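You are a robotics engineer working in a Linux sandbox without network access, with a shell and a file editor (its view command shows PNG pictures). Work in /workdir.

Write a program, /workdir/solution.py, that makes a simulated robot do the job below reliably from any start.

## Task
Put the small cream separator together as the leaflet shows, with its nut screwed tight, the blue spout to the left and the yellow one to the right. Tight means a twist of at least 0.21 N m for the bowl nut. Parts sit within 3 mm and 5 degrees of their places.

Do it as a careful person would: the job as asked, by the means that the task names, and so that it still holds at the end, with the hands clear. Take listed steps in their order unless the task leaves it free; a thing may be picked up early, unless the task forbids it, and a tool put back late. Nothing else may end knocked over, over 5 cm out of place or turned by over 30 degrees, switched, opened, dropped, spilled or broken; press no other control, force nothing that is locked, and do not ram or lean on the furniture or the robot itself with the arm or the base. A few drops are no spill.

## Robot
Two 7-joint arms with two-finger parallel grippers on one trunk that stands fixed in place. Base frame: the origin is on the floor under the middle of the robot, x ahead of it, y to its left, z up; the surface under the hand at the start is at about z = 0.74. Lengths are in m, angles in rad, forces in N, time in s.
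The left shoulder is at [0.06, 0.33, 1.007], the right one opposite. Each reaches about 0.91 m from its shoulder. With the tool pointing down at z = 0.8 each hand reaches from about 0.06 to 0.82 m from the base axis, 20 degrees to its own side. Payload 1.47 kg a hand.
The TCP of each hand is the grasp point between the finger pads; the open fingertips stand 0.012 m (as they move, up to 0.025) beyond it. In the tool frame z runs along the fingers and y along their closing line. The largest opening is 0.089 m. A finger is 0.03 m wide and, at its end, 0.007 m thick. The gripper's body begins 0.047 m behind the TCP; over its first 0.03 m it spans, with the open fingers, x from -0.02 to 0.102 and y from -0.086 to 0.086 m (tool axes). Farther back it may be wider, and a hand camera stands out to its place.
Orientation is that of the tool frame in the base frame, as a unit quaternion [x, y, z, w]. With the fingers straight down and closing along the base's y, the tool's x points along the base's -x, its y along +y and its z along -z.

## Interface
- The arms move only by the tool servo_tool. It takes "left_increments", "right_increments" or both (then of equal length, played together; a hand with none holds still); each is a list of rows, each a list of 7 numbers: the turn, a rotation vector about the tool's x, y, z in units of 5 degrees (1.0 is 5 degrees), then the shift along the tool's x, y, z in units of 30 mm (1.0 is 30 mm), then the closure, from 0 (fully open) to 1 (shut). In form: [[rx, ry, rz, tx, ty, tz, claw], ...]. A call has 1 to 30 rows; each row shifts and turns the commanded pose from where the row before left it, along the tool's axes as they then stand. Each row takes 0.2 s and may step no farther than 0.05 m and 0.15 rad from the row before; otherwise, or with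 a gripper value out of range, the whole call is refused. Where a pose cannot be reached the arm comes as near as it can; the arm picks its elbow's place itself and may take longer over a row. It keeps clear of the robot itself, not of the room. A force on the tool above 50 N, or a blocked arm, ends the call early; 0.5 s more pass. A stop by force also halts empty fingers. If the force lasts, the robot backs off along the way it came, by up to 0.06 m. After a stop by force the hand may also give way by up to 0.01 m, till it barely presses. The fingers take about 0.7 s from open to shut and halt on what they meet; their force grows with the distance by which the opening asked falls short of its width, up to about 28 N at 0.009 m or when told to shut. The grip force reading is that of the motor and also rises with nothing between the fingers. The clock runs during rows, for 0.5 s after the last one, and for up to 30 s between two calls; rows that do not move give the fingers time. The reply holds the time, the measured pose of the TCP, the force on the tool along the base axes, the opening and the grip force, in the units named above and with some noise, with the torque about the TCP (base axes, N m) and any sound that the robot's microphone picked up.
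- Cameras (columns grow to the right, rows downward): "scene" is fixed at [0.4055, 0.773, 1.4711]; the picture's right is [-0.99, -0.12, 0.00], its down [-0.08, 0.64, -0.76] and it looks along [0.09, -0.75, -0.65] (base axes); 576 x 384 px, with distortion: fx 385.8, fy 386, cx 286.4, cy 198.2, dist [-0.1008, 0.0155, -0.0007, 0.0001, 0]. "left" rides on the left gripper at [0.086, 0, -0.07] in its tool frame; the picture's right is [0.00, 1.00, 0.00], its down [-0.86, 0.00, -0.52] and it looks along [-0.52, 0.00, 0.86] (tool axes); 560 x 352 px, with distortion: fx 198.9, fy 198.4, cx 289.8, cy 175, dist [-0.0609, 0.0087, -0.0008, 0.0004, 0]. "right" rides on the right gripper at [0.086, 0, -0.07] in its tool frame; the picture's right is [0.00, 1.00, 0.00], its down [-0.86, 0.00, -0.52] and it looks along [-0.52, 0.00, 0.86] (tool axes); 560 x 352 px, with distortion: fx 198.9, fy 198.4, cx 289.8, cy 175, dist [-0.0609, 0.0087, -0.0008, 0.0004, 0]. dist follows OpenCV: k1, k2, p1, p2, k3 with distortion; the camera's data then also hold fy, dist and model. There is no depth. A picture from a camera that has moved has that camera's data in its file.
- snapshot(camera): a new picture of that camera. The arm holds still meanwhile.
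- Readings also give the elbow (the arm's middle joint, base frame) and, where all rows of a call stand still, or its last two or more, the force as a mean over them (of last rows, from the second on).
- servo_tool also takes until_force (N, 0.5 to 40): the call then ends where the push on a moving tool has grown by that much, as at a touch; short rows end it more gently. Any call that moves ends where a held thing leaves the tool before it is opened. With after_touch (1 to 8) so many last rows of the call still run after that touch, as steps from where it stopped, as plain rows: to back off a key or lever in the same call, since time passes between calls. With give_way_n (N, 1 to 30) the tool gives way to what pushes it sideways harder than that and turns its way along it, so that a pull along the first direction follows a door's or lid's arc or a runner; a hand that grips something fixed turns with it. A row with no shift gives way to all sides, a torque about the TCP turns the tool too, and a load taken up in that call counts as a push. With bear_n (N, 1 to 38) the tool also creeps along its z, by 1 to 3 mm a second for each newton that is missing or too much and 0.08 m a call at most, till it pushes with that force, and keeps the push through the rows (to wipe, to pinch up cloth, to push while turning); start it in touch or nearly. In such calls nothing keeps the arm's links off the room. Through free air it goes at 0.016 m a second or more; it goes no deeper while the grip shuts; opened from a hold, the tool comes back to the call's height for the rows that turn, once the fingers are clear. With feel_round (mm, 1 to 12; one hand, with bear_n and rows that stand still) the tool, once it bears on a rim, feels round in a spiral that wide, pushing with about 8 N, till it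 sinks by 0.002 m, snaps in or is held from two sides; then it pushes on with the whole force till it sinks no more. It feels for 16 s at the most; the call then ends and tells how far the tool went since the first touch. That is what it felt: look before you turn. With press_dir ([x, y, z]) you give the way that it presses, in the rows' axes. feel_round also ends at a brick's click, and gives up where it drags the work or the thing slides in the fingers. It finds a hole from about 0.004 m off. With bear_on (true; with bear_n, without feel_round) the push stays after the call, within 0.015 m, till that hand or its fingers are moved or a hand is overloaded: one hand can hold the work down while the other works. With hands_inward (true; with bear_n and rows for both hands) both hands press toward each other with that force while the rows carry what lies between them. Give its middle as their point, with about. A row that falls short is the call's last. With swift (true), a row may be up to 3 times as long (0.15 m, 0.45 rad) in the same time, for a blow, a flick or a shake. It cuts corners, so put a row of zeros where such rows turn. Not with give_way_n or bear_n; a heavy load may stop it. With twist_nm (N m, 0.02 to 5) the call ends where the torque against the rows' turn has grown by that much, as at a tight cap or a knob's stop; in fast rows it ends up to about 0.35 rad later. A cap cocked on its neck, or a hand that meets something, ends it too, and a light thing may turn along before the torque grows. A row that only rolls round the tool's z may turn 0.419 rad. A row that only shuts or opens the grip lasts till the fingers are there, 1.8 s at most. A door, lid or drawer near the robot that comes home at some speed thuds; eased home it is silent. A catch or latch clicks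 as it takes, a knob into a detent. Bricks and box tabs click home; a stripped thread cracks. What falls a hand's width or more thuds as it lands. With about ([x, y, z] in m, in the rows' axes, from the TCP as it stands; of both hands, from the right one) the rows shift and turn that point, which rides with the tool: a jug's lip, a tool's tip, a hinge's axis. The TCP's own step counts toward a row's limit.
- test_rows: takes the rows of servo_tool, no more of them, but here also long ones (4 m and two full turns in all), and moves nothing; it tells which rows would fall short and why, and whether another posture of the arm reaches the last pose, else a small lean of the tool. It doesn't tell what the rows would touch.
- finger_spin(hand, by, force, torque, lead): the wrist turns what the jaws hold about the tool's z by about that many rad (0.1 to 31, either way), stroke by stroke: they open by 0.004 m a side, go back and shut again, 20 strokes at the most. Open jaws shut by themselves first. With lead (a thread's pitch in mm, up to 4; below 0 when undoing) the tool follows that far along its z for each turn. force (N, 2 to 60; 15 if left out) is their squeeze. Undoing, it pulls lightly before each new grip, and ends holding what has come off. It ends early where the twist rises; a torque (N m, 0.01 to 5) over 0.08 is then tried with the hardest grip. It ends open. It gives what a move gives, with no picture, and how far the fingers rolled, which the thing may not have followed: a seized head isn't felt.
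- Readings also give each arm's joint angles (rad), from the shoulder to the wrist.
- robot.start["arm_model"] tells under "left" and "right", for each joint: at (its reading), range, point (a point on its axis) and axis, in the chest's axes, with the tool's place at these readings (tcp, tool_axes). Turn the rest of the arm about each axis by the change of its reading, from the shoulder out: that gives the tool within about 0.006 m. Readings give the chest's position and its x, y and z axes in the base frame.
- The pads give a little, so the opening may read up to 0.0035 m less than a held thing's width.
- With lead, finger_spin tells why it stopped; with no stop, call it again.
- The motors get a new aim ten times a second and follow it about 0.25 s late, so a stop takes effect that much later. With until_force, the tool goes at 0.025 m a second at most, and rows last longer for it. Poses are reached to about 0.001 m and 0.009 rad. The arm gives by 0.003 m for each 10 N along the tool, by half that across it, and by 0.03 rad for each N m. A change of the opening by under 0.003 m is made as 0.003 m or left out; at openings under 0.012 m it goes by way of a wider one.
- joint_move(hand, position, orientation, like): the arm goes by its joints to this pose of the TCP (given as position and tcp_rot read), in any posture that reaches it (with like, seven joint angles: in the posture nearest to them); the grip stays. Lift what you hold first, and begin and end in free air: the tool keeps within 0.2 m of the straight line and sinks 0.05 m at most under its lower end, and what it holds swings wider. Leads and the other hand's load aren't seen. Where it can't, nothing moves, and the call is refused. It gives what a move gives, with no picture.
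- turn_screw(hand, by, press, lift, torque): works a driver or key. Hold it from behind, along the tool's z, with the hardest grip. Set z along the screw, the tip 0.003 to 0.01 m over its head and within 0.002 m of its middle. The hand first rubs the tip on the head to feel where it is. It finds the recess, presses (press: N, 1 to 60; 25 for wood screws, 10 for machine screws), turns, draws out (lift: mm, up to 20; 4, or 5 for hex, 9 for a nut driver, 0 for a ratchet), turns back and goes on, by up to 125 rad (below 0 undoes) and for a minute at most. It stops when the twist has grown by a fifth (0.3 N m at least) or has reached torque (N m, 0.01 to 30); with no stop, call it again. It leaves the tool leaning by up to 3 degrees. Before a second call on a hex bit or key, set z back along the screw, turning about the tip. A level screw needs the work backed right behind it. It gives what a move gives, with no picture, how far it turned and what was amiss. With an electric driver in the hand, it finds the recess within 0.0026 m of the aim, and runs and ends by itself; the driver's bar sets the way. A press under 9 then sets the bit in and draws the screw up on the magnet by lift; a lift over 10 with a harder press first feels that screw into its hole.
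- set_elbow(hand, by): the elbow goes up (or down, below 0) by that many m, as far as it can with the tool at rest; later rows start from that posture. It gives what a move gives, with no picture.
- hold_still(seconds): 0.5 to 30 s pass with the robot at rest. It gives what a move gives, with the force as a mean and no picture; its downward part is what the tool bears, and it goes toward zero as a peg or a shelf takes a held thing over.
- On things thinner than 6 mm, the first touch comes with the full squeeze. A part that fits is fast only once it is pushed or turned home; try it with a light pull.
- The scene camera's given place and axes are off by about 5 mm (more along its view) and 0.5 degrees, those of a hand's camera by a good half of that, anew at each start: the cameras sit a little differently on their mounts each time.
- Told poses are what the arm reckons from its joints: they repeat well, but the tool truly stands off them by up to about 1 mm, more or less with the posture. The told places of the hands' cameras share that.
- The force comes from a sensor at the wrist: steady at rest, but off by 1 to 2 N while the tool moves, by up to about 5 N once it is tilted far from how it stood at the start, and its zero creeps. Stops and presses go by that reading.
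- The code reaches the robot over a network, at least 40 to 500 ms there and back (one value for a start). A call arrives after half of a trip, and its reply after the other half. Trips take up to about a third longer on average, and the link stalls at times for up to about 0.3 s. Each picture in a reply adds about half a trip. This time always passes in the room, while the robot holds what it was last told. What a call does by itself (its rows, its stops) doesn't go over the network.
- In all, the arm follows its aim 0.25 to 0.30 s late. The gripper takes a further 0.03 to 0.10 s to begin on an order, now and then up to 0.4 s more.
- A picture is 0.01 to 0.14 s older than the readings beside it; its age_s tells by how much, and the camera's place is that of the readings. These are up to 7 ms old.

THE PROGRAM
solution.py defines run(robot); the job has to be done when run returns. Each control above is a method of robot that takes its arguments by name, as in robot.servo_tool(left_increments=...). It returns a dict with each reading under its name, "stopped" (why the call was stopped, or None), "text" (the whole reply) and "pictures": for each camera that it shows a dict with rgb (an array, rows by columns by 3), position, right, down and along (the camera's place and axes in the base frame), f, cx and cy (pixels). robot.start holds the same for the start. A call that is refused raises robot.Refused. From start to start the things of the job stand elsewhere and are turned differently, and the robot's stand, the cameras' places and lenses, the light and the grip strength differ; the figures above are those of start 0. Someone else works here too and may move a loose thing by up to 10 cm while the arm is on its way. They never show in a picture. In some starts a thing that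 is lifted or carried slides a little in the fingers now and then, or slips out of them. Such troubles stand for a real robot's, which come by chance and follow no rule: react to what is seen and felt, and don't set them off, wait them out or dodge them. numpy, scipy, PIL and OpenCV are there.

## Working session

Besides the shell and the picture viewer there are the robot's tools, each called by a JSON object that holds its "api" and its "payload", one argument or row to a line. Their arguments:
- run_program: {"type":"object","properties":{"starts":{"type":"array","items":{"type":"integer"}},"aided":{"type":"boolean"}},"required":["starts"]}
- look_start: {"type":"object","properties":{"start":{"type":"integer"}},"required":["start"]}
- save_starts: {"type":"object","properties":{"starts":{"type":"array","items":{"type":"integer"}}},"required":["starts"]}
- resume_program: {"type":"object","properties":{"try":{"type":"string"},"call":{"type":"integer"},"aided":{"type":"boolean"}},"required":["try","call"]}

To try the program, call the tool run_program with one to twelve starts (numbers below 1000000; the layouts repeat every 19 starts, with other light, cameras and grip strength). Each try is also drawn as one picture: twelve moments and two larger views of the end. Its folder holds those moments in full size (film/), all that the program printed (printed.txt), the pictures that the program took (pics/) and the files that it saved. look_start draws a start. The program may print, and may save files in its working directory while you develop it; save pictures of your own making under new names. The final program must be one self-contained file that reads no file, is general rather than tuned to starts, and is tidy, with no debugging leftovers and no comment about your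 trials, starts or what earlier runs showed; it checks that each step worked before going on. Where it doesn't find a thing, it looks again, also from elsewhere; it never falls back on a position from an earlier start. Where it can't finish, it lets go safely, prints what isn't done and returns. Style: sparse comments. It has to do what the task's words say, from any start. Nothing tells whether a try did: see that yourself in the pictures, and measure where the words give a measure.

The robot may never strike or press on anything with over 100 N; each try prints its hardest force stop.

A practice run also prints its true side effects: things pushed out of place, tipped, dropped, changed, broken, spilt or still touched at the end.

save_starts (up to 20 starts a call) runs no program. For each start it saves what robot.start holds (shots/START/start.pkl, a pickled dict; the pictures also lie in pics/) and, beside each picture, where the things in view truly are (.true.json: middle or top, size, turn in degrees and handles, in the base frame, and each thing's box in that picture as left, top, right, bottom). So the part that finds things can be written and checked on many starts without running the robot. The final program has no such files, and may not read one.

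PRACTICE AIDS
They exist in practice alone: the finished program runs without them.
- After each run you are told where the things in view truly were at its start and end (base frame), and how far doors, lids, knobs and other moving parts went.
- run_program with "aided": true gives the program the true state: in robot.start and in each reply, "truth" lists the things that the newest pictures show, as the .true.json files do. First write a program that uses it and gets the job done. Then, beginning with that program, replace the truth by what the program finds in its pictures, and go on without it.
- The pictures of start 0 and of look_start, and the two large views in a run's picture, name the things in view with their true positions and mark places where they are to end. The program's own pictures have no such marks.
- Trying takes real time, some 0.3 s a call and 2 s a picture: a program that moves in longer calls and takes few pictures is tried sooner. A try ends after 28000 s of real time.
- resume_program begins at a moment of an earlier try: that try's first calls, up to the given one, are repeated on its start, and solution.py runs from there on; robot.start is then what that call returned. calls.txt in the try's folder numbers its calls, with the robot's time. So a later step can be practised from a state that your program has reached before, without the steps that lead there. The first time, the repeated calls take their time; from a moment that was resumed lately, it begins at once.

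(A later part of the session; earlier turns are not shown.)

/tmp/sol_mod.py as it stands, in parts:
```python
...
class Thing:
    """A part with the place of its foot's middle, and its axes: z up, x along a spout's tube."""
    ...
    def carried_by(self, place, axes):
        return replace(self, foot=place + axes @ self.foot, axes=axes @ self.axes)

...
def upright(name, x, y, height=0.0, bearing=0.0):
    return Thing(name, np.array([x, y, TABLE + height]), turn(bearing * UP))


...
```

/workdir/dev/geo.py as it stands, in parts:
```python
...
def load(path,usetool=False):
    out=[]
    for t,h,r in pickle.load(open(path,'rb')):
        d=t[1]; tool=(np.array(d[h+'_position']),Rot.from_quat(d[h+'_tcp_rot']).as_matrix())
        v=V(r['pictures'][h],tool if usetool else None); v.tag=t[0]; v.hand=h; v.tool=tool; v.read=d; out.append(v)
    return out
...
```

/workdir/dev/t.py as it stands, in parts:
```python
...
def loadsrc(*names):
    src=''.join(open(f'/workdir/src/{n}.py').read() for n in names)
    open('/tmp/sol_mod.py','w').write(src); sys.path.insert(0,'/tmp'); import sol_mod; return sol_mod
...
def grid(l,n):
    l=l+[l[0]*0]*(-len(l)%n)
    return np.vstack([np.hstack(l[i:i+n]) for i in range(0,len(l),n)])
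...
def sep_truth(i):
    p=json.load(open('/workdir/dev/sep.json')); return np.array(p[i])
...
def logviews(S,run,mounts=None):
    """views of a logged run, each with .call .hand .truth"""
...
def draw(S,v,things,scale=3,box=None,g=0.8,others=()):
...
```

{"api": "run_program", "payload": {
  "starts": [0,1,2,3],
  "aided": true
}}

```text
start 0: the program ran to its end; ended at 1133 s after 476 calls; force stops 0; side effects: none; picture: runs/016_start0/film.png
truly, at the start (base frame, m): disc carrier middle [0.384, -0.011, 0.763], turned -21.0 degrees; cone disc middle [0.522, 0.377, 0.776], turned -97.0 degrees; cone disc middle [0.512, 0.292, 0.776], turned -97.0 degrees; cone disc middle [0.502, 0.208, 0.776], turned -97.0 degrees; cone disc middle [0.606, 0.367, 0.776], turned -97.0 degrees; cone disc middle [0.596, 0.282, 0.776], turned -97.0 degrees; necked disc middle [0.587, 0.198, 0.783], turned -97.0 degrees; bowl hood middle [0.36, 0.295, 0.771], turned -88.0 degrees; milk spout middle [0.709, -0.063, 0.754], turned -108.0 degrees; cream spout middle [0.476, -0.178, 0.754], turned -82.0 degrees; float chamber middle [0.425, -0.406, 0.763], turned -71.0 degrees; milk float middle [0.387, 0.105, 0.753], turned -28.0 degrees; milk tank middle [0.652, -0.307, 0.772], turned -116.0 degrees; bowl nut middle [0.434, 0.273, 0.746], turned 84.0 degrees; drying board middle [0.554, 0.287, 0.764], turned -97.0 degrees; small separator crank middle [0.615, 0.05, 0.771], turned to 0.0 degrees (shut 0.0, open 360.0)
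truly, at the end (base frame, m): milk spout middle [0.53, 0.075, 0.87], turned 91.0 degrees; cream spout middle [0.531, 0.021, 0.892], turned -88.0 degrees; float chamber middle [0.53, 0.046, 0.923], turned -38.0 degrees; milk float middle [0.531, 0.045, 0.931], turned -21.0 degrees; milk tank middle [0.53, 0.046, 0.968], turned -114.0 degrees; drying board middle [0.554, 0.287, 0.764], turned -97.0 degrees
truly, parts that move: small separator crank turns from 0 (shut) to 360 (open) degrees: 0 at the start, 0 to 0 on the way, 0 at the end
troubles ['51 TROUBLE the fingers missed the carrier (None None)', '75 TROUBLE the part slipped out of the fingers (None stopped in row 6 (right hand): the he', '434 TROUBLE the part slipped out of the fingers (None stopped in row 5 (right hand): the h']

start 1: the program ran to its end; ended at 862 s after 371 calls; force stops 0; side effects: none; picture: runs/016_start1/film.png
truly, at the start (base frame, m): disc carrier middle [0.371, 0.095, 0.763], turned 4.0 degrees; cone disc middle [0.406, 0.373, 0.776], turned -79.0 degrees; cone disc middle [0.421, 0.29, 0.776], turned -79.0 degrees; cone disc middle [0.437, 0.206, 0.776], turned -79.0 degrees; cone disc middle [0.489, 0.389, 0.776], turned -79.0 degrees; cone disc middle [0.505, 0.305, 0.776], turned -79.0 degrees; necked disc middle [0.521, 0.222, 0.783], turned -79.0 degrees; bowl hood middle [0.645, 0.117, 0.771], turned 180.0 degrees; milk spout middle [0.612, -0.118, 0.754], turned 154.0 degrees; cream spout middle [0.38, -0.172, 0.754], turned 116.0 degrees; float chamber middle [0.402, -0.477, 0.763], turned 114.0 degrees; milk float middle [0.317, 0.222, 0.753], turned -145.0 degrees; milk tank middle [0.567, -0.294, 0.772], turned 8.0 degrees; bowl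 nut middle [0.295, 0.071, 0.746], turned 148.0 degrees; drying board middle [0.463, 0.298, 0.764], turned -79.0 degrees; small separator crank middle [0.565, 0.0, 0.771], turned to 0.0 degrees (shut 0.0, open 360.0)
truly, at the end (base frame, m): milk spout middle [0.481, 0.026, 0.87], turned 90.0 degrees; cream spout middle [0.481, -0.027, 0.892], turned -90.0 degrees; float chamber middle [0.482, -0.001, 0.923], turned 154.0 degrees; milk float middle [0.483, -0.001, 0.931], turned -145.0 degrees; milk tank middle [0.483, -0.002, 0.968], turned 18.0 degrees; drying board middle [0.463, 0.298, 0.764], turned -79.0 degrees
truly, parts that move: small separator crank turns from 0 (shut) to 360 (open) degrees: 0 at the start, 0 to 0 on the way, 0 at the end
troubles []

start 2: the program ran to its end; ended at 777 s after 364 calls; force stops 0; side effects: none; picture: runs/016_start2/film.png
truly, at the start (base frame, m): disc carrier middle [0.822, 0.414, 0.763], turned 52.0 degrees; cone disc middle [0.612, 0.47, 0.776], turned -85.0 degrees; cone disc middle [0.62, 0.385, 0.776], turned -85.0 degrees; cone disc middle [0.628, 0.301, 0.776], turned -85.0 degrees; cone disc middle [0.697, 0.478, 0.776], turned -85.0 degrees; cone disc middle [0.704, 0.393, 0.776], turned -85.0 degrees; necked disc middle [0.712, 0.309, 0.783], turned -85.0 degrees; bowl hood middle [0.458, 0.479, 0.771], turned 24.0 degrees; milk spout middle [0.762, -0.032, 0.754], turned 138.0 degrees; cream spout middle [0.54, 0.003, 0.754], turned -53.0 degrees; float chamber middle [0.498, -0.209, 0.763], turned -79.0 degrees; milk float middle [0.481, 0.214, 0.753], turned -76.0 degrees; milk tank middle [0.693, -0.279, 0.772], turned -148.0 degrees; bowl nut middle [0.53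, 0.289, 0.746], turned -49.0 degrees
truly, at the end (base frame, m): milk spout middle [0.63, 0.177, 0.87], turned 90.0 degrees; cream spout middle [0.63, 0.124, 0.892], turned -90.0 degrees; float chamber middle [0.629, 0.151, 0.923], turned -60.0 degrees; milk float middle [0.631, 0.151, 0.931], turned -85.0 degrees; milk tank middle [0.629, 0.15, 0.968], turned -138.0 degrees
truly, parts that move: small separator crank turns from 0 (shut) to 360 (open) degrees: 0 at the start, 0 to 0 on the way, 0 at the end
troubles []

start 3: the program ran to its end; ended at 515 s after 245 calls; force stops 0; side effects: none; picture: runs/016_start3/film.png
truly, at the start (base frame, m): disc carrier middle [0.487, 0.06, 0.763], turned -105.0 degrees; cone disc middle [0.673, 0.369, 0.776], turned -87.0 degrees; cone disc middle [0.677, 0.284, 0.776], turned -87.0 degrees; cone disc middle [0.681, 0.199, 0.776], turned -87.0 degrees; cone disc middle [0.758, 0.373, 0.776], turned -87.0 degrees; cone disc middle [0.762, 0.288, 0.776], turned -87.0 degrees; necked disc middle [0.766, 0.203, 0.783], turned -87.0 degrees; bowl hood middle [0.506, 0.365, 0.771], turned 109.0 degrees; milk spout middle [0.77, -0.053, 0.754], turned 24.0 degrees; cream spout middle [0.563, -0.15, 0.754], turned -149.0 degrees; float chamber middle [0.564, -0.357, 0.763], turned -43.0 degrees; milk float middle [0.58, 0.114, 0.753], turned -14.0 degrees; milk tank middle [0.745, -0.341, 0.772], turned -146.0 degrees; bowl nut middle [0.567, 0.251, 0.746], turned 97.0 degrees
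truly, at the end (base frame, m): disc carrier middle [0.63, -0.001, 0.855], turned -100.0 degrees; cone disc middle [0.63, -0.001, 0.844], turned -102.0 degrees; cone disc middle [0.629, 0.0, 0.86], turned -91.0 degrees; necked disc middle [0.766, 0.203, 0.783], turned -87.0 degrees; bowl hood middle [0.506, 0.365, 0.771], turned 109.0 degrees; milk spout middle [0.77, -0.053, 0.754], turned 24.0 degrees; cream spout middle [0.563, -0.15, 0.754], turned -149.0 degrees; float chamber middle [0.564, -0.357, 0.763], turned -43.0 degrees; milk float middle [0.58, 0.114, 0.753], turned -14.0 degrees; milk tank middle [0.745, -0.341, 0.772], turned -146.0 degrees; bowl nut middle [0.567, 0.251, 0.746], turned 97.0 degrees
truly, parts that move: small separator crank turns from 0 (shut) to 360 (open) degrees: 0 at the start, 0 to 0 on the way, 0 at the end
Not done: the disc is nowhere to be seen.
troubles ['197 TROUBLE the disc does not go home (None None)']
```

```bash
cd /workdir; grep -v "sight" runs/016_start0/notes.txt | cut -c1-200
```

```text
22 calibrated left [0.5301 0.0498 0.7400] [-0.1 -0.7 4.0 0.7 5.0 1.4] (0.199 0.393 0.438 0.497 0.548 0.477)
42 calibrated right [0.5303 0.0501 0.7400] [2.2 0.7 0.3 -1.2 -3.5 -5.2] (0.383 0.589 0.595 0.513 0.450 0.464)
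42 PLAN carrier left cost 0.017 tilt 0.000 yaw -50.0 aside 0.000 [0.5302 0.0500 0.8320] clock 55.0
47 confirm carrier ([0.3838 -0.0109 0.7400] [-0.1 -0.6 0.0] 0.000 0.414)
47       truth-est [0.2 -0.1 0.0] tilt 0 yaw -21.0
49 down [1.1 0.3 -0.5]
50 closed 0.000 0.019 held [-0.4 1.1 48.7] d [1.0 0.3 -0.6] F (-0.100 -0.600 -0.200)
51 TROUBLE the fingers missed the carrier (None None)
66 PLAN carrier right cost 0.000 tilt 0.000 yaw 40.0 aside 0.000 [0.5302 0.0500 0.8320] clock 161.9
69 confirm carrier ([0.3629 -0.0900 0.7400] [0.1 0.5 0.0] 0.000 0.418)
69       truth-est [-0.9 0.0 0.0] tilt 0 yaw -20.0
71 down [-0.1 -0.3 -0.2]
72 closed 0.020 0.019 held [0.3 -0.1 49.0] d [-0.1 -0.3 -0.1] F (-0.100 0.000 0.300)
75 STOPPED stopped in row 6 (right hand): the held thing left the tool; the commanded pose is now the measured one
75 TROUBLE the part slipped out of the fingers (None stopped in row 6 (right hand): the held thing left the tool; the commanded pose is now the measured one)
93 PLAN carrier right cost 0.000 tilt 0.000 yaw 40.0 aside 0.000 [0.5302 0.0500 0.8320] clock 225.6
98 confirm carrier ([0.3629 -0.0906 0.7400] [0.2 0.5 0.0] 0.000 0.416)
98       truth-est [-0.9 -0.4 0.0] tilt 0 yaw -33.0
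100 down [-0.2 -0.3 -1.4]
101 closed 0.019 0.019 held [0.3 0.0 47.8] d [-0.2 -0.5 -1.4] F (-0.200 -0.200 0.300)
108 inspect [-0.0 0.4 48.1] change [-0.4 0.4 0.3] rot [0.2 -0.5 0.0] best [-1.5 -1.3 -2.0 0.0 0.0 0.0] 0.306
108       truth-est [-0.9 0.2 -0.4] tilt 0 yaw -33.0
113 seat carrier 0 offset [0.3 0.6 0.2] touched True gap [-0.0 0.5 20.0] F (0.300 -1.3 -0.200)
113       truth-est [-0.4 -1.0 -0.2] tilt 0 yaw -33.0
116 inspect [-0.1 0.3 48.1] change [-0.4 0.3 0.3] rot [0.4 -0.5 0.0] best [-0.8 -0.6 -1.0 0.0 0.0 0.0] 0.299
116       truth-est [-0.4 0.1 0.6] tilt 0 yaw -33.0
118 seat carrier 1 offset [0.1 0.4 0.1] touched True gap [0.4 0.8 -0.0] F (-0.200 -0.300 0.300)
118       truth-est [-0.8 -1.0 -0.1] tilt 0 yaw -33.0
122 after carrier [-1.0 0.0 -1.5] lean 0.689 turn 0.000 0.181
122       truth-est [0.5 0.0 1.5] tilt 0 yaw -33.0
122 PLAN disc left cost 0.021 tilt 0.000 yaw -10.0 aside 0.000 [0.5302 0.0500 0.8360] clock 264.3
127 confirm disc ([0.5025 0.2077 0.7675] [0.3 0.5 0.0] 0.000 0.614)
127       truth-est [-0.5 0.3 0.2] tilt 0 yaw -97.0
129 down [0.2 0.3 -0.3]
130 closed 0.055 0.055 held [-0.0 0.3 18.5] d [0.1 0.3 -0.2] F (0.000 -0.500 -0.300)
137 inspect [-1.7 0.2 19.7] change [-1.7 0.2 1.2] rot [0.1 -0.5 0.0] best [-1.0 0.2 -1.0 0.0 0.0 0.0] 0.540
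137       truth-est [0.8 -0.4 1.5] tilt 1 yaw -90.0
140 seat disc 0 offset [0.2 -0.3 -0.1] touched False gap [0.4 -0.0 6.3] F (0.100 0.100 -0.100)
140       truth-est [-0.8 0.3 0.5] tilt 1 yaw -90.0
144 after disc [-0.2 -0.1 -0.4] lean 0.404 turn 0.000 0.306
144       truth-est [-0.0 0.2 0.1] tilt 0 yaw -89.0
144 PLAN disc left cost 0.021 tilt 0.000 yaw -10.0 aside 0.000 [0.5302 0.0500 0.8400] clock 356.3
148 confirm disc ([0.5968 0.2823 0.7675] [0.5 0.3 0.0] 0.000 0.680)
148       truth-est [-0.8 -0.3 0.2] tilt 0 yaw -97.0
150 down [-0.6 1.2 -0.0]
151 closed 0.055 0.055 held [0.7 0.9 18.8] d [-0.7 1.1 -0.0] F (0.200 0.200 -0.200)
158 inspect [-0.7 0.2 20.1] change [-1.5 0.2 1.3] rot [0.0 -0.0 0.0] best [0.0 0.0 0.0 0.0 0.0 0.0] 0.533
158       truth-est [1.3 -0.7 1.7] tilt 1 yaw -97.0
163 seat disc 0 offset [0.2 0.0 -0.2] touched False gap [0.6 -0.1 2.7] F (0.400 -0.300 -0.100)
163       truth-est [-0.9 0.1 0.2] tilt 1 yaw -97.0
167 after disc [-0.7 0.4 -1.1] lean 1.0 turn -0.000 0.351
167       truth-est [0.3432 -0.3909 0.7753] tilt 0 yaw -96.0
167 PLAN disc left cost 0.038 tilt 0.000 yaw 0.000 aside 0.000 [0.5302 0.0500 0.8440] clock 396.9
171 confirm disc ([0.5122 0.2921 0.7675] [0.2 0.4 0.0] 0.000 0.624)
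171       truth-est [-0.2 -0.1 0.2] tilt 0 yaw -97.0
173 down [-0.1 0.3 -0.5]
174 closed 0.054 0.055 held [0.0 0.2 18.3] d [-0.1 0.2 -0.2] F (0.300 0.200 -0.400)
181 inspect [-1.8 0.0 20.3] change [-1.8 0.0 2.0] rot [-0.0 -0.8 -0.0] best [-1.0 0.2 -1.0 0.0 0.0 0.0] 0.495
181       truth-est [2.0 -0.3 2.2] tilt 0 yaw -107.0
184 seat disc 0 offset [0.0 -0.4 -0.2] touched True gap [0.4 -0.4 2.2] F (0.500 0.000 0.700)
184       truth-est [-0.6 -0.2 -0.3] tilt 0 yaw -107.0
187 inspect [-1.8 -0.1 20.3] change [-1.9 -0.1 2.0] rot [-0.0 -0.9 -0.0] best [-1.0 0.2 -1.0 0.0 0.0 0.0] 0.506
187       truth-est [0.9 0.0 1.8] tilt 0 yaw -107.0
193 seat disc 1 offset [0.2 -0.3 -0.3] touched True gap [0.0 -0.0 2.2] F (0.400 0.500 0.400)
193       truth-est [-0.3 0.4 -0.2] tilt 1 yaw -107.0
194 felt gap [-0.7 0.2 -1.7] None
198 after disc [-2.7 0.3 0.2] lean 4.6 turn -0.037 0.389
198       truth-est [0.8 -0.3 -0.4] tilt 0 yaw -112.0
198 PLAN disc left cost 0.038 tilt 0.000 yaw 0.000 aside 0.000 [0.5302 0.0500 0.8480] clock 469.8
202 confirm disc ([0.6065 0.3666 0.7675] [0.4 0.3 0.0] 0.000 0.645)
202       truth-est [-0.5 0.4 0.2] tilt 0 yaw -97.0
204 down [-0.3 0.2 -0.1]
205 closed 0.054 0.055 held [0.6 -0.0 18.7] d [-0.6 -0.0 -0.2] F (0.600 -0.100 -0.300)
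212 inspect [-0.8 0.0 20.2] change [-1.4 0.0 1.5] rot [-0.0 0.0 -0.0] best [0.0 0.0 0.0 0.0 0.0 0.0] 0.522
212       truth-est [1.5 -0.4 1.6] tilt 0 yaw -107.0
216 seat disc 0 offset [0.2 -0.7 0.0] touched True gap [0.3183 -0.0812 0.9906] F (0.300 -0.200 0.400)
216       truth-est [-0.6 -0.2 -0.3] tilt 0 yaw -107.0
220 after disc [-1.1 -0.5 0.2] lean 3.4 turn -0.015 0.335
220       truth-est [0.4 -0.4 -0.4] tilt 0 yaw -107.0
220 PLAN disc left cost 0.056 tilt 0.000 yaw 10.0 aside 0.000 [0.5302 0.0500 0.8520] clock 511.5
224 confirm disc ([0.5220 0.3765 0.7675] [0.4 0.4 0.0] 0.000 0.610)
224       truth-est [-0.0 0.5 0.2] tilt 0 yaw -97.0
226 down [-0.6 -0.1 -0.1]
227 closed 0.054 0.055 held [0.4 0.1 18.7] d [-0.3 -0.1 0.3] F (0.200 -0.100 2.4)
234 inspect [-1.2 -0.1 20.9] change [-1.6 -0.1 2.2] rot [-0.0 -1.6 0.0] best [-0.0 0.0 -1.0 0.0 0.0 0.0] 0.557
234       truth-est [1.0 -0.5 1.4] tilt 0 yaw -117.0
237 seat disc 0 offset [-0.1 -0.3 -0.2] touched True gap [-0.2 -0.2 1.4] F (0.000 0.800 0.500)
237       truth-est [0.1 -0.4 -0.5] tilt 0 yaw -117.0
241 after disc [-2.0 0.2 -0.8] lean 4.1 turn -0.029 0.416
241       truth-est [1.2 -0.0 0.5] tilt 0 yaw -116.0
241 PLAN necked disc left cost 0.021 tilt 0.000 yaw -10.0 aside 0.000 [0.5302 0.0500 0.8560] clock 550.0
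245 confirm necked disc ([0.5872 0.1979 0.7675] [0.4 -0.2 0.0] 0.000 0.605)
245       truth-est [-0.2 0.1 0.0] tilt 0 yaw -97.0
247 down [0.0 0.2 -0.4]
248 closed 0.027 0.027 held [0.1 0.4 43.5] d [-0.1 0.2 -0.2] F (0.000 0.300 -0.200)
255 inspect [-2.1 0.0 45.8] change [-2.2 0.0 2.3] rot [0.0 -0.8 -0.0] best [-1.0 0.2 -1.0 0.0 0.0 0.0] 0.415
255       truth-est [0.9 -0.1 2.0] tilt 0 yaw -92.0
260 seat necked disc 0 offset [-0.0 -0.3 -0.1] touched True gap [-0.0 -0.3 -1.7] F (0.300 0.500 -0.100)
260       truth-est [0.8 -0.6 2.3] tilt 0 yaw -92.0
264 after necked disc [-0.7 -0.5 -2.8] lean 0.593 turn -0.001 0.444
264       truth-est [1.4 -0.6 2.3] tilt 0 yaw -92.0
264 PLAN hood left cost 0.020 tilt 0.000 yaw -10.0 aside 0.000 [0.5302 0.0500 0.8320] clock 586.8
268 confirm hood ([0.3606 0.2946 0.7400] [0.7 0.3 0.0] 0.000 0.592)
268       truth-est [-0.6 0.4 0.0] tilt 0 yaw -88.0
270 down [0.0 -0.0 -0.7]
271 closed 0.037 0.036 held [-0.4 -0.5 73.8] d [0.2 -0.1 -0.5] F (-0.200 0.200 -0.600)
278 inspect [-1.4 -0.3 75.1] change [-1.0 -0.3 1.3] rot [-0.0 -0.2 -0.0] best [-2.0 0.3 -2.0 0.0 0.0 0.0] 0.597
278       truth-est [0.7373 -0.4416 0.7836] tilt 0 yaw -88.0
283 seat hood 0 offset [0.2 -0.1 -0.0] touched True gap [0.6 -0.6 0.1] F (-0.200 0.100 -0.800)
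283       truth-est [-0.9 0.8 -0.1] tilt 0 yaw -88.0
287 after hood [-0.2 -0.7 -1.0] lean 0.896 turn -0.002 0.527
287       truth-est [-0.1 0.3 1.0] tilt 0 yaw -88.0
287 PLAN nut left cost 0.651 tilt 0.000 yaw 0.000 aside 0.000 [0.5302 0.0500 0.9030] clock 627.6
291 confirm nut ([0.4342 0.2726 0.7400] [-0.2 -0.5 0.0] 0.000 0.643)
291       truth-est [-0.2 0.4 -0.5] tilt 0 yaw 84.0
293 down [0.0 0.5 -1.0]
294 closed 0.030 0.030 held [0.1 0.5 27.8] d [-0.1 0.5 -1.0] F (0.000 0.700 -0.600)
301 inspect [-0.8 0.0 29.5] change [-0.9 0.0 1.7] rot [0.0 -0.3 0.0] best [-1.0 0.2 -2.0 0.0 0.0 0.0] 0.460
301       truth-est [0.7 0.3 1.8] tilt 1 yaw 68.0
305 seat nut 0 offset [0.3 -0.4 -0.1] touched True gap [0.0 0.1 0.4] F (-0.200 0.900 -0.600)
305       truth-est [-0.5 0.4 -0.8] tilt 0 yaw 66.0
309 after nut [-0.7 0.2 -1.1] lean 0.411 turn -0.000 0.478
309       truth-est [0.5 -0.2 0.6] tilt 0 yaw 66.0
312 nut at [-0.7 0.5 161.4] [-0.2 -0.2 -0.3] 0.436
312       truth-est [0.7 -0.3 1.4] tilt 0 yaw 66.0
317 spin None 18.0 7 -4.3 (-0.040 -0.010 -0.010)
318 spin None 15.7 6 -8.3 (-0.030 0.120 0.000)
319 spin the twist at the wrist rose to the torque asked for 3.2 4 -8.7 (-0.100 0.100 0.000)
322 after nut [-0.4 0.1 -1.1] lean 1.9 turn 0.003 0.547
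322       truth-est [0.5 -0.1 0.3] tilt 0 yaw 49.0
322 PLAN blue spout right cost 2.7 tilt 0.000 yaw 70.4 aside 0.000 [0.5302 0.0500 0.8560] clock 320.7
327 confirm blue spout ([0.7172 -0.0385 0.7400] [0.3 -1.9 0.0] -109.5 0.569)
327       truth-est [0.4 0.0 0.0] tilt 0 yaw -108.0
329 down [-0.5 0.7 0.1]
330 closed 0.016 0.016 held [67.7 0.8 31.6] d [-0.8 0.4 0.2] F (-0.300 -0.100 0.100)
337 inspect [67.9 0.5 32.2] change [0.2 0.5 0.7] rot [0.8 0.6 -0.0] best [0.0 0.0 -1.0 0.0 0.0 0.0] 0.580
337       truth-est [0.4 -0.6 1.8] tilt 0 yaw 90.0
343 seat blue spout 0 offset [-0.2 0.6 -0.1] touched False gap [0.5 0.2 -1.4] F (-1.3 -0.400 2.4)
343       truth-est [0.3 -1.5 1.2] tilt 0 yaw 90.0
347 after blue spout [1.8 -0.4 -0.5] lean 0.627 turn -0.160 0.608
347       truth-est [-0.9 -0.6 0.5] tilt 0 yaw 90.0
347 PLAN yellow spout right cost 0.467 tilt 0.000 yaw 97.0 aside 0.000 [0.5302 0.0500 0.8780] clock 886.0
352 confirm yellow spout ([0.4734 -0.1531 0.7400] [0.3 -1.7 0.0] -84.4 0.615)
352       truth-est [0.0 1.0 0.0] tilt 0 yaw -82.0
354 down [0.3 -0.4 -0.4]
355 closed 0.016 0.016 held [68.3 -0.4 31.0] d [0.3 -0.4 -0.3] F (-0.200 -0.100 0.400)
362 inspect [68.6 0.3 32.1] change [0.2659 0.2868 1.1008] rot [0.7 0.6 0.0] best [0.0 0.0 -1.0 0.0 0.0 0.0] 0.594
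362       truth-est [-1.3 0.1 1.5] tilt 0 yaw -90.0
368 seat yellow spout 0 offset [1.6 -1.1 -1.8] touched True gap [0.2039 0.3964 1.0238] F (-0.400 -0.100 0.400)
368       truth-est [-0.8 0.8 1.8] tilt 0 yaw -90.0
372 after yellow spout [0.7 -1.2 -3.0] lean 0.520 turn -1.2 0.613
372       truth-est [0.7 0.3 3.2] tilt 0 yaw -90.0
372 PLAN chamber right cost 0.069 tilt 0.000 yaw -10.0 aside 0.000 [0.5302 0.0500 0.9000] clock 931.3
376 confirm chamber ([0.4254 -0.4056 0.7400] [-0.7 -1.7 0.0] 0.000 0.583)
376       truth-est [-0.4 -0.4 0.0] tilt 0 yaw -71.0
378 down [-0.2 -0.6 -0.7]
379 closed 0.052 0.052 held [-0.0 -0.7 46.7] d [-0.3 -0.5 -0.6] F (-0.500 -0.600 0.100)
386 inspect [1.2 0.1 47.6] change [1.2 0.1 0.9] rot [-0.0 2.9 -0.0] best [1.0 0.4 -1.0 20.2 -56.5 0.0] 0.488
386       truth-est [-0.2 0.3 0.5] tilt 0 yaw -40.0
390 seat chamber 0 offset [0.5 -0.3 -0.1] touched True gap [0.6 -0.1 0.5] F (-0.400 -0.200 0.500)
390       truth-est [0.7 -0.5 -0.4] tilt 0 yaw -40.0
394 after chamber [0.3 0.1 -0.5] lean 1.3 turn 0.004 0.525
394       truth-est [1.1 -0.9 0.5] tilt 0 yaw -40.0
394 PLAN float left cost 0.064 tilt 0.000 yaw -60.0 aside 0.000 [0.5302 0.0500 0.9180] clock 841.1
399 confirm float ([0.3876 0.1044 0.7400] [0.6 -1.8 0.0] 0.000 0.397)
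399       truth-est [-0.6 0.6 0.0] tilt 0 yaw -28.0
401 down [0.2 -0.4 -0.3]
402 closed 0.013 0.013 held [-0.2 -0.2 42.8] d [0.0 -0.3 -0.5] F (0.400 -0.100 -0.700)
409 inspect [-3.8 0.0 47.2] change [-3.6 0.0 4.4] rot [-0.0 2.2 -0.0] best [-2.4 2.8 -5.0 -46.1 -38.4 0.0] 0.222
409       truth-est [2.2 -2.1 4.3] tilt 0 yaw -18.0
411 seat float 0 offset [1.3 -0.4 1.6] touched True gap [-0.5 0.2 20.5] F (0.600 0.200 -1.2)
411       truth-est [2.0 -2.7 4.9] tilt 0 yaw -18.0
414 inspect [-3.4 -0.0 47.1] change [0.4 -0.1 -0.1] rot [0.0 0.5 0.0] best [0.0 0.0 -0.0 0.0 0.0 0.0] 0.221
414       truth-est [1.9 -2.3 4.6] tilt 0 yaw -18.0
416 seat float 1 offset [2.0 -1.4 2.1] touched True gap [0.1 0.0 19.9] F (0.600 0.700 -1.4)
416       truth-est [1.7 -2.8 4.0] tilt 0 yaw -19.0
417 felt gap [-1.2 -1.3 -6.9] None
421 after float [-0.2 -2.2 2.1] lean 7.0 turn 0.125 0.144
421       truth-est [-0.6 -2.5 -2.0] tilt 0 yaw -21.0
421 PLAN tank right cost 0.053 tilt 0.000 yaw 0.000 aside -0.062 [0.5302 0.0500 0.9360] clock 977.0
426 confirm tank ([0.6521 -0.3071 0.7400] [1.3 -2.4 0.0] 0.000 0.556)
426       truth-est [-0.1 0.1 0.0] tilt 0 yaw -116.0
428 down [-0.9 -0.2 -0.6]
429 closed 0.006 0.006 held [0.9 -62.6 72.3] d [-0.7 -0.1 -0.5] F (0.000 -0.300 0.200)
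434 STOPPED stopped in row 5 (right hand): the held thing left the tool; the commanded pose is now the measured one
434 TROUBLE the part slipped out of the fingers (None stopped in row 5 (right hand): the held thing left the tool; the commanded pose is now the measured one)
451 PLAN tank right cost 0.054 tilt 0.000 yaw 0.000 aside -0.062 [0.5302 0.0500 0.9360] clock 1077.0
456 confirm tank ([0.6242 -0.2280 0.7400] [2.4 -1.8 0.0] 0.000 0.531)
456       truth-est [-1.2 -1.0 0.0] tilt 0 yaw -113.0
458 down [-0.0 0.0 -1.0]
459 closed 0.006 0.006 held [0.4 -62.3 72.0] d [-0.1 0.0 -1.0] F (-0.700 -0.600 0.300)
466 inspect [-0.7 -62.7 73.4] change [-1.1 -0.2 1.4] rot [0.2 -0.0 0.0] best [-1.0 0.0 -1.0 0.0 0.0 0.0] 0.513
466       truth-est [0.8991 -0.5584 1.0532] tilt 0 yaw -114.0
470 seat tank 0 offset [0.7 -3.3 -0.3] touched True gap [-0.2 -0.2 0.4] F (-0.400 -0.400 0.500)
470       truth-est [-0.9 -0.5 -0.2] tilt 0 yaw -114.0
474 after tank [0.0 -1.1 -0.5] lean 0.524 turn -0.000 0.207
474       truth-est [0.1 -2.8 0.5] tilt 0 yaw -114.0
476 END real 1212.8 cpu 105.8
```

View /workdir/runs/016_start0/film.png

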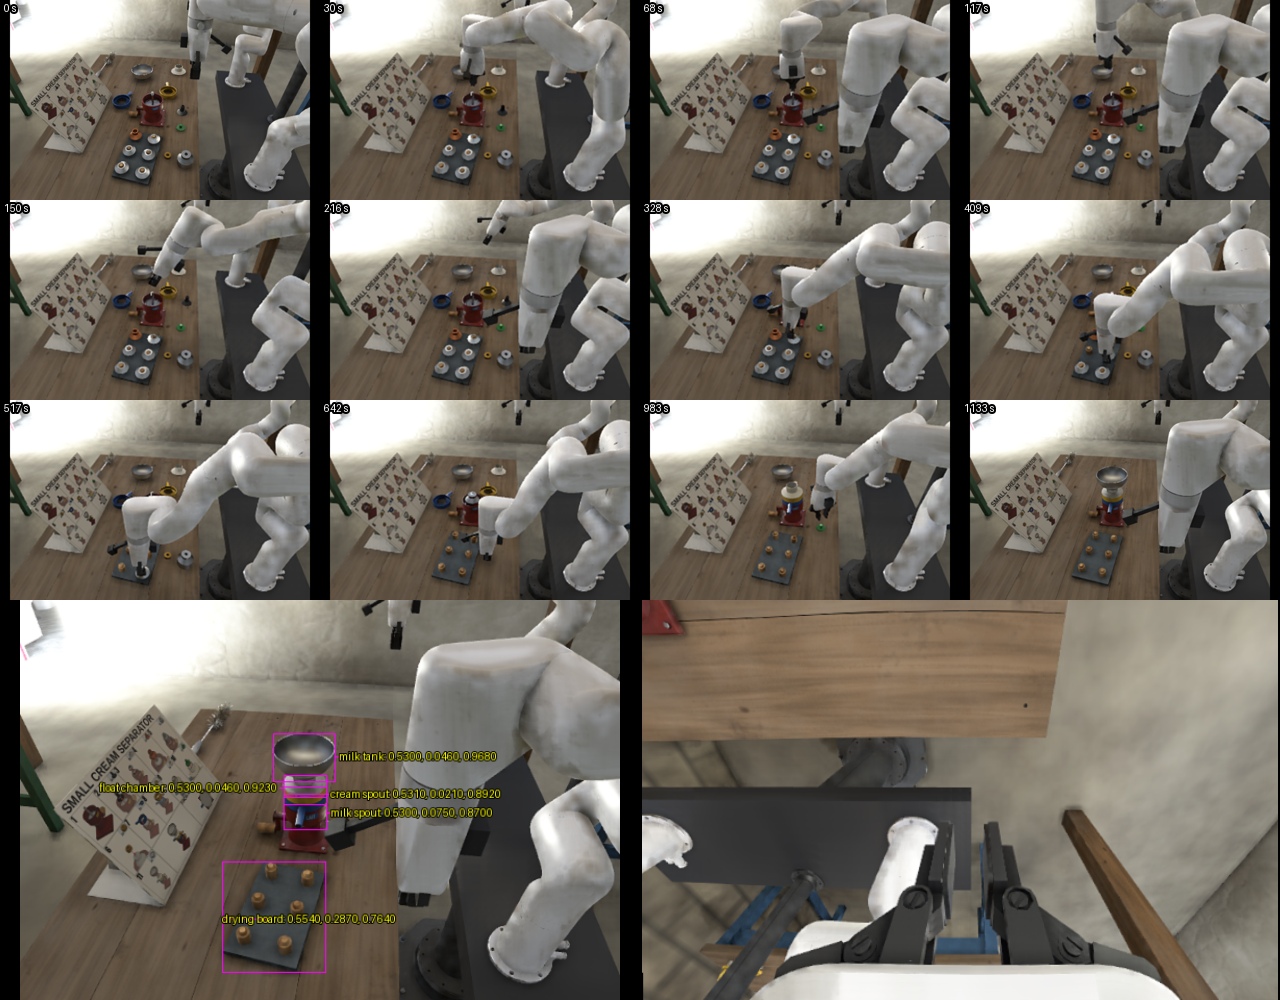

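```bash
cd /workdir && sed -i 's/(f.{v:.4f}. if 0.7<x\[-1\]<1.2 and 0.2<x\[0\]<1 and len(x)==3 and abs(x\[1\])<.7 else f.{v:.1f}.)/(f"{v:.4f}" if 0.735<x[-1]<1.0 and 0.25<x[0]<0.9 and len(x)==3 and abs(x[1])<.6 and (abs(x[-1]-.74)<1e-4 or abs(x[-1]-.7675)<1e-4) else f"{v:.1f}")/' src/z.py; grep -n "v:.4f" src/z.py; grep -v "sight\|confirm\|down\|PLAN" runs/016_start3/notes.txt | cut -c1-170 | tail -32
```

```text
9:    if isinstance(x,np.ndarray) and x.ndim==1: return '['+' '.join((f"{v:.4f}" if 0.735<x[-1]<1.0 and 0.25<x[0]<0.9 and len(x)==3 and abs(x[1])<.6 and (abs(x[-1]-.74)<1e-4 or abs(x[-1]-.7675)<1e-4) else f"{v:.1f}") for v in x)+']'
143 inspect [-0.8 -0.1 19.3] change [-1.0 -0.1 0.6] rot [0.0 -1.6 0.0] best [0.0 -0.0 0.0 0.0 0.0 0.0] 0.450
143       truth-est [-0.0 0.4 1.3] tilt 1 yaw -101.0
149 seat disc 0 offset [0.0 -0.0 0.1] touched True gap [0.9 -0.1 1.8] F (0.500 -0.100 0.600)
149       truth-est [-0.2 1.0 0.8] tilt 1 yaw -101.0
153 after disc [-0.2 -0.1 0.2] lean 3.3 turn -0.030 0.408
153       truth-est [0.4 -0.1 -0.5] tilt 0 yaw -100.0
157       truth-est [-0.1 0.4 0.2] tilt 0 yaw -87.0
160 closed 0.055 0.055 held [0.1 0.4 17.9] d [-0.1 0.4 -0.6] F (-0.300 -0.200 0.700)
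167 inspect [-1.1 -0.1 18.7] change [-1.2 -0.1 0.8] rot [0.0 -3.2 -0.0] best [-1.8 0.3 -1.3 10.4 59.1 0.1] 0.483
167       truth-est [0.1 0.7 1.8] tilt 1 yaw -93.0
170 seat disc 0 offset [0.1 -0.1 -0.0] touched True gap [0.5 -0.3 3.0] F (0.100 -0.500 0.900)
170       truth-est [0.1 1.2 0.7] tilt 1 yaw -93.0
173 inspect [-0.5 -0.1 18.4] change [-0.6 -0.1 0.5] rot [0.0 -2.1 0.0] best [0.2 -0.0 -1.0 0.0 0.0 0.0] 0.472
173       truth-est [0.2354 0.1846 1.1243] tilt 1 yaw -93.0
178 seat disc 1 offset [0.0 -0.3 0.1] touched True gap [0.1 -0.1 3.2] F (0.200 0.100 0.900)
178       truth-est [-0.4 0.2 -0.6] tilt 1 yaw -93.0
179 STOPPED stopped in row 1 (left hand): it sank and bears again, or is held from two sides; the commanded pose is now the measured one
179 felt gap [-2.5 0.7 2.9] stopped in row 1 (left hand): it sank and bears again, or is held from two sides; the commanded pose is now the measured one
182 inspect [-0.5 -0.3 18.2] change [-0.6 -0.3 0.3] rot [-0.0 -10.1 0.0] best [-0.8 0.1 -1.2 32.1 177.1 -0.2] 0.419
182       truth-est [0.1 -0.0 0.8] tilt 7 yaw -90.0
188 seat disc 2 offset [-0.0 -0.2 0.1] touched True gap [0.1 -0.2 11.7] F (-0.800 0.200 0.800)
188       truth-est [1.7 0.3 -0.1] tilt 8 yaw -90.0
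189 STOPPED stopped in row 1 (left hand): it sank and bears again, or is held from two sides; the commanded pose is now the measured one
189 felt gap [-2.6 -0.8 3.0] stopped in row 1 (left hand): it sank and bears again, or is held from two sides; the commanded pose is now the measured one
192 inspect [-0.7 -0.2 17.8] change [-0.8 -0.2 -0.1] rot [0.0 -10.1 -0.0] best [-1.0 0.2 -0.2 32.1 177.1 -0.5] 0.417
192       truth-est [1.0 0.5 1.2] tilt 7 yaw -90.0
195 seat disc 3 offset [0.0 -0.1 -0.2] touched True gap [0.0 -0.6 11.7] F (0.200 0.000 0.500)
195       truth-est [1.7 0.6 1.2] tilt 8 yaw -90.0
196 STOPPED stopped in row 1 (left hand): it sank and bears again, or is held from two sides; the commanded pose is now the measured one
196 felt gap [-2.7 -0.9 3.1] stopped in row 1 (left hand): it sank and bears again, or is held from two sides; the commanded pose is now the measured one
197 TROUBLE the disc does not go home (None None)
245 END real 780.7 cpu 201.0
```

```bash
cd /workdir && for s in 1 2; do echo == $s; grep -A1 "seat\|felt\|after\|spin\|END\|TEXT\|STOP" runs/016_start$s/notes.txt | grep -v "^--\|PLAN\|inspect" | cut -c1-150 | python -c "
import sys
o=''
for l in sys.stdin:
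    l=l.rstrip()
    if 'truth-est' in l: o+=' T'+l.split('truth-est')[1]
    else: o+='\n'+l.split(' F (')[0]
print(o)"; done
```

```text
== 1

59 seat carrier 0 offset [-0.3 0.4 0.0] touched True gap [0.4 0.9 -0.0] T [0.2 -0.7 -0.0] tilt 0 yaw 4.0
63 after carrier [-0.9 -0.7 -2.1] lean 0.809 turn -0.002 0.232 T [1.1 1.1 2.1] tilt 0 yaw 4.0
83 seat disc 0 offset [0.0 -0.3 0.2] touched False gap [-0.2 0.3 5.7] T [-0.3 0.5 -0.2] tilt 0 yaw -79.0
87 after disc [-1.1 0.5 -0.6] lean 0.281 turn -0.000 0.370 T [0.6 0.1 0.3] tilt 0 yaw -79.0
105 seat disc 0 offset [-0.0 -0.3 0.2] touched False gap [0.4 0.4 2.0] T [0.1 0.5 -0.5] tilt 0 yaw -100.0
109 after disc [-0.1 0.2 -0.4] lean 0.320 turn -0.000 0.386 T [0.5 0.4 0.1] tilt 0 yaw -99.0
129 seat disc 0 offset [0.2 -0.2 0.0] touched True gap [-0.2 0.2 0.1] T [-0.6 0.7 1.6] tilt 3 yaw -99.0
133 after disc [-2.1 0.4 -1.0] lean 3.2 turn -0.013 0.386 T [1.2 0.3 0.8] tilt 0 yaw -98.0
151 seat disc 0 offset [-0.0 -0.4 0.2] touched True gap [0.2 -0.3 -0.1] T [0.4 0.3 -0.4] tilt 0 yaw -110.0
155 after disc [-1.8 -0.0 -1.0] lean 3.8 turn -0.031 0.393 T [1.8 -0.2 0.7] tilt 0 yaw -110.0
174 seat disc 0 offset [0.0 -0.1 -0.0] touched True gap [0.2 -0.8 1.4] T [0.2 0.5 0.3] tilt 1 yaw -101.0
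178 after disc [-2.1 0.7 -1.6] lean 3.8 turn -0.040 0.454 T [2.1 0.1 1.3] tilt 0 yaw -100.0
195 seat necked disc 0 offset [0.1 -0.4 0.3] touched True gap [-0.1 -0.3 0.9] T [0.6 0.3 -1.7] tilt 3 yaw -92.0
199 after necked disc [-1.8 0.0 -3.0] lean 0.728 turn 0.001 0.509 T [2.2 -0.4 2.5] tilt 0 yaw -92.0
219 seat hood 0 offset [0.2 -0.1 0.4] touched True gap [0.3 0.2 -0.0] T [0.9 0.4 -0.4] tilt 0 yaw 176.0
223 after hood [-0.2 0.6 -1.8] lean 0.422 turn -0.001 0.498 T [1.6 -0.1 1.8] tilt 0 yaw 176.0
241 seat nut 0 offset [0.1 0.1 0.1] touched True gap [-0.2 -0.0 -0.2] T [0.6 0.5 -0.4] tilt 0 yaw 147.0
245 after nut [-0.4 0.7 -1.2] lean 0.185 turn 0.000 0.379 T [0.9 -0.1 0.7] tilt 0 yaw 147.0
253 spin None 18.2 7 -1.7 (-0.030 0.050 -0.010)
254 spin None 15.5 6 -2.9 (-0.060 0.030 0.010)
255 spin the twist at the wrist rose to the torque asked for 3.2 4 -3.7 (-0.020 -0.010 0.010)
258 after nut [0.2 0.1 -5.7] lean 2.4 turn 0.025 0.400 T [0.5 0.3 -0.1] tilt 0 yaw 132.0
277 seat blue spout 0 offset [-0.3 0.5 -0.6] touched True gap [0.6 0.3 -0.7] T [1.2 0.1 1.2] tilt 0 yaw 90.0
281 after blue spout [-0.1 0.4 -2.0] lean 0.209 turn 0.000 0.629 T [1.6 0.2 2.0] tilt 0 yaw 90.0
299 seat yellow spout 0 offset [1.7 -0.7 -2.1] touched True gap [-0.1 -0.1 0.5] T [-0.0 1.4 1.4] tilt 0 yaw -90.0
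303 after yellow spout [0.1 -1.1 -1.8] lean 0.493 turn -1.5 0.644 T [2.0 1.7 1.7] tilt 0 yaw -90.0
322 seat chamber 0 offset [-0.1 -0.4 -0.6] touched True gap [-0.1 0.3 0.4] T [0.7 0.5 0.2] tilt 0 yaw 154.0
326 after chamber [0.4 -0.1 -4.1] lean 3.1 turn 0.033 0.614 T [1.3 1.0 4.1] tilt 0 yaw 154.0
343 seat float 0 offset [0.3507 0.0451 0.8952] touched False gap [-0.3 0.3 -2.9] T [2.5 -0.8 3.0] tilt 2 yaw -145.0
347 after float [-4.4 1.9 -9.7] lean 0.446 turn 0.001 0.423 T [6.8 -2.2 9.7] tilt 0 yaw -145.0
365 seat tank 0 offset [0.9 -0.9 -0.1] touched True gap [0.2 -0.6 -1.2] T [1.1 0.1 1.3] tilt 1 yaw 19.0
369 after tank [2.0 -2.5 0.2] lean 1.6 turn 0.011 0.406 T [2.2 0.6 -0.2] tilt 0 yaw 18.0
371 END real 913.6 cpu 44.5
== 2

60 seat carrier 0 offset [0.5 -0.0 0.3] touched True gap [0.1 -0.1 -0.1] T [-0.8 0.4 -0.2] tilt 0 yaw 52.0
64 after carrier [-1.5 -0.4 -5.4] lean 1.8 turn 0.012 0.151 T [0.7 1.1 5.4] tilt 0 yaw 52.0
81 seat disc 0 offset [0.2 0.2 -0.1] touched False gap [-0.5 0.3 7.0] T [0.2 -0.2 -0.2] tilt 1 yaw -85.0
85 after disc [-0.1 -0.2 -1.5] lean 0.353 turn -0.000 0.302 T [0.9521 0.5615 1.1793] tilt 0 yaw -84.0
103 seat disc 0 offset [-0.1 -0.0 0.1] touched False gap [-0.0 0.0 1.8] T [-1.0 0.3 -0.2] tilt 1 yaw -94.0
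107 after disc [-1.3 -0.3 -2.4] lean 0.409 turn -0.001 0.335 T [1.2 0.7 -1.9] tilt 0 yaw -84.0
125 seat disc 0 offset [0.1 -0.1 -0.1] touched True gap [-0.2 -0.1 2.0] T [-0.1 0.5 -0.2] tilt 1 yaw -95.0
129 after disc [-1.0 -0.2 -0.3] lean 1.9 turn -0.015 0.300 T [0.6 0.4 -0.0] tilt 0 yaw -96.0
146 seat disc 0 offset [0.0 0.1 -0.0] touched True gap [0.1 -0.5 1.6] T [-0.3 0.8 0.1] tilt 0 yaw -95.0
150 after disc [-1.3 -0.4 0.2] lean 3.2 turn -0.026 0.334 T [0.7 0.7 -0.5] tilt 0 yaw -95.0
167 seat disc 0 offset [0.0 -0.0 0.0] touched True gap [0.9 -0.1 1.9] T [-0.1 0.6 -0.2] tilt 0 yaw -95.0
171 after disc [-0.6 0.1 0.7] lean 3.8 turn 0.019 0.395 T [-0.0 0.4 -0.9] tilt 0 yaw -95.0
188 seat necked disc 0 offset [-0.0 -0.1 0.3] touched True gap [-0.2 -0.2 0.3] T [-0.9 0.6 -0.1] tilt 0 yaw -85.0
192 after necked disc [-2.1 -0.3 -2.2] lean 0.747 turn -0.002 0.422 T [0.8 0.5 1.7] tilt 0 yaw -84.0
210 seat hood 0 offset [0.1 0.3 0.9] touched True gap [0.6 -0.5 -0.7] T [0.2 0.5 -0.2] tilt 0 yaw 1.0
214 after hood [0.1 -0.1 0.0] lean 0.844 turn -0.003 0.405 T [0.3 0.4 -0.0] tilt 0 yaw 1.0
232 seat nut 0 offset [0.1 0.0 -0.1] touched True gap [-0.0 0.0 0.1] T [-0.2 0.3 -0.5] tilt 0 yaw -47.0
236 after nut [-0.5 0.1 -1.0] lean 0.622 turn -0.001 0.399 T [0.3 0.2 0.5] tilt 0 yaw -47.0
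244 spin None 17.6 7 -4.4 (-0.060 -0.020 -0.020)
245 spin None 15.7 6 -7.1 (-0.060 0.000 -0.010)
246 spin the twist at the wrist rose to the torque asked for 6.3 7 -8.3 (-0.040 -0.050 -0.020)
249 after nut [0.5 -0.1 -0.3] lean 2.6 turn 0.007 0.364 T [-0.4 0.4 -0.9] tilt 0 yaw -65.0
269 seat blue spout 0 offset [-0.1 0.2 -1.0] touched True gap [0.7 0.2 0.5] T [-0.8 -0.0 1.2] tilt 2 yaw 90.0
273 after blue spout [0.2 0.2 1.7] lean 0.376 turn 0.200 0.682 T [-0.3 0.1 -1.5] tilt 0 yaw 90.0
293 seat yellow spout 0 offset [-0.3 1.0 -2.2] touched True gap [-0.1 0.2 2.0] T [0.3 -0.1 0.3] tilt 0 yaw -90.0
297 after yellow spout [-1.5 2.2 -1.3] lean 0.073 turn 0.137 0.655 T [1.3 -0.8 1.3] tilt 0 yaw -90.0
314 seat chamber 0 offset [0.0 0.0 0.0] touched False gap [-0.1 0.5 -1.0] T [-0.0 -0.1 1.0] tilt 0 yaw -59.0
318 after chamber [-0.1 -0.3 -1.9] lean 1.2 turn 0.006 0.550 T [-0.6 0.7 1.9] tilt 0 yaw -59.0
336 seat float 0 offset [-0.3 0.4 2.0] touched False gap [-0.3 -0.1 -3.2] T [2.6 0.1 3.2] tilt 1 yaw -86.0
340 after float [-5.6 -0.1 -10.4] lean 0.616 turn -0.001 0.281 T [7.3 0.4 10.4] tilt 0 yaw -85.0
358 seat tank 0 offset [0.0 0.0 0.0] touched True gap [0.0 -0.7 1.6] T [-1.1 1.1 -0.5] tilt 1 yaw -138.0
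362 after tank [-0.6 0.3 -1.3] lean 0.037 turn 0.000 0.536 T [-0.5 0.0 1.3] tilt 0 yaw -138.0
364 END real 859.4 cpu 46.0
```

```bash
cd /workdir && cat >> dev/t.py <<'E'
def kept(S,run):
    d=glob.glob('/workdir/runs/'+run)[0]
    return [(c,tag,h,S.Thing(*t),g) for c,tag,h,t,g in pickle.load(open(d+'/kept.pkl','rb'))]
E
python - <<'E'
import sys; sys.path.insert(0,'dev')
from t import *
S=loadsrc('a','b')
V=logviews(S,'016_start2'); K=kept(S,'016_start2')
ims=[]
for c,tag,h,t,g in K:
    if t.name in('carrier','necked disc','nut','float') or (t.name=='disc' and len(ims)<6):
        vs=[v for v in V if v.call>c][:3]
        for v in vs[:2]:
            th=t.carried_by(*v.tool); ims.append(draw(S,v,[th],3,(th.foot+[0,0,.01],130,110)))
        v=vs[2]; seat={'carrier':.092,'disc':.096,'necked disc':.116,'nut':.163,'float':.178}[t.name]
        th=S.upright(t.name,*sep_truth(2)[:2],seat); ims.append(draw(S,v,[th],3,(th.foot+[0,0,.01],130,110)))
cv2.imwrite('v/a.png',grid(ims,3))
E
```

```text
(no output)
```

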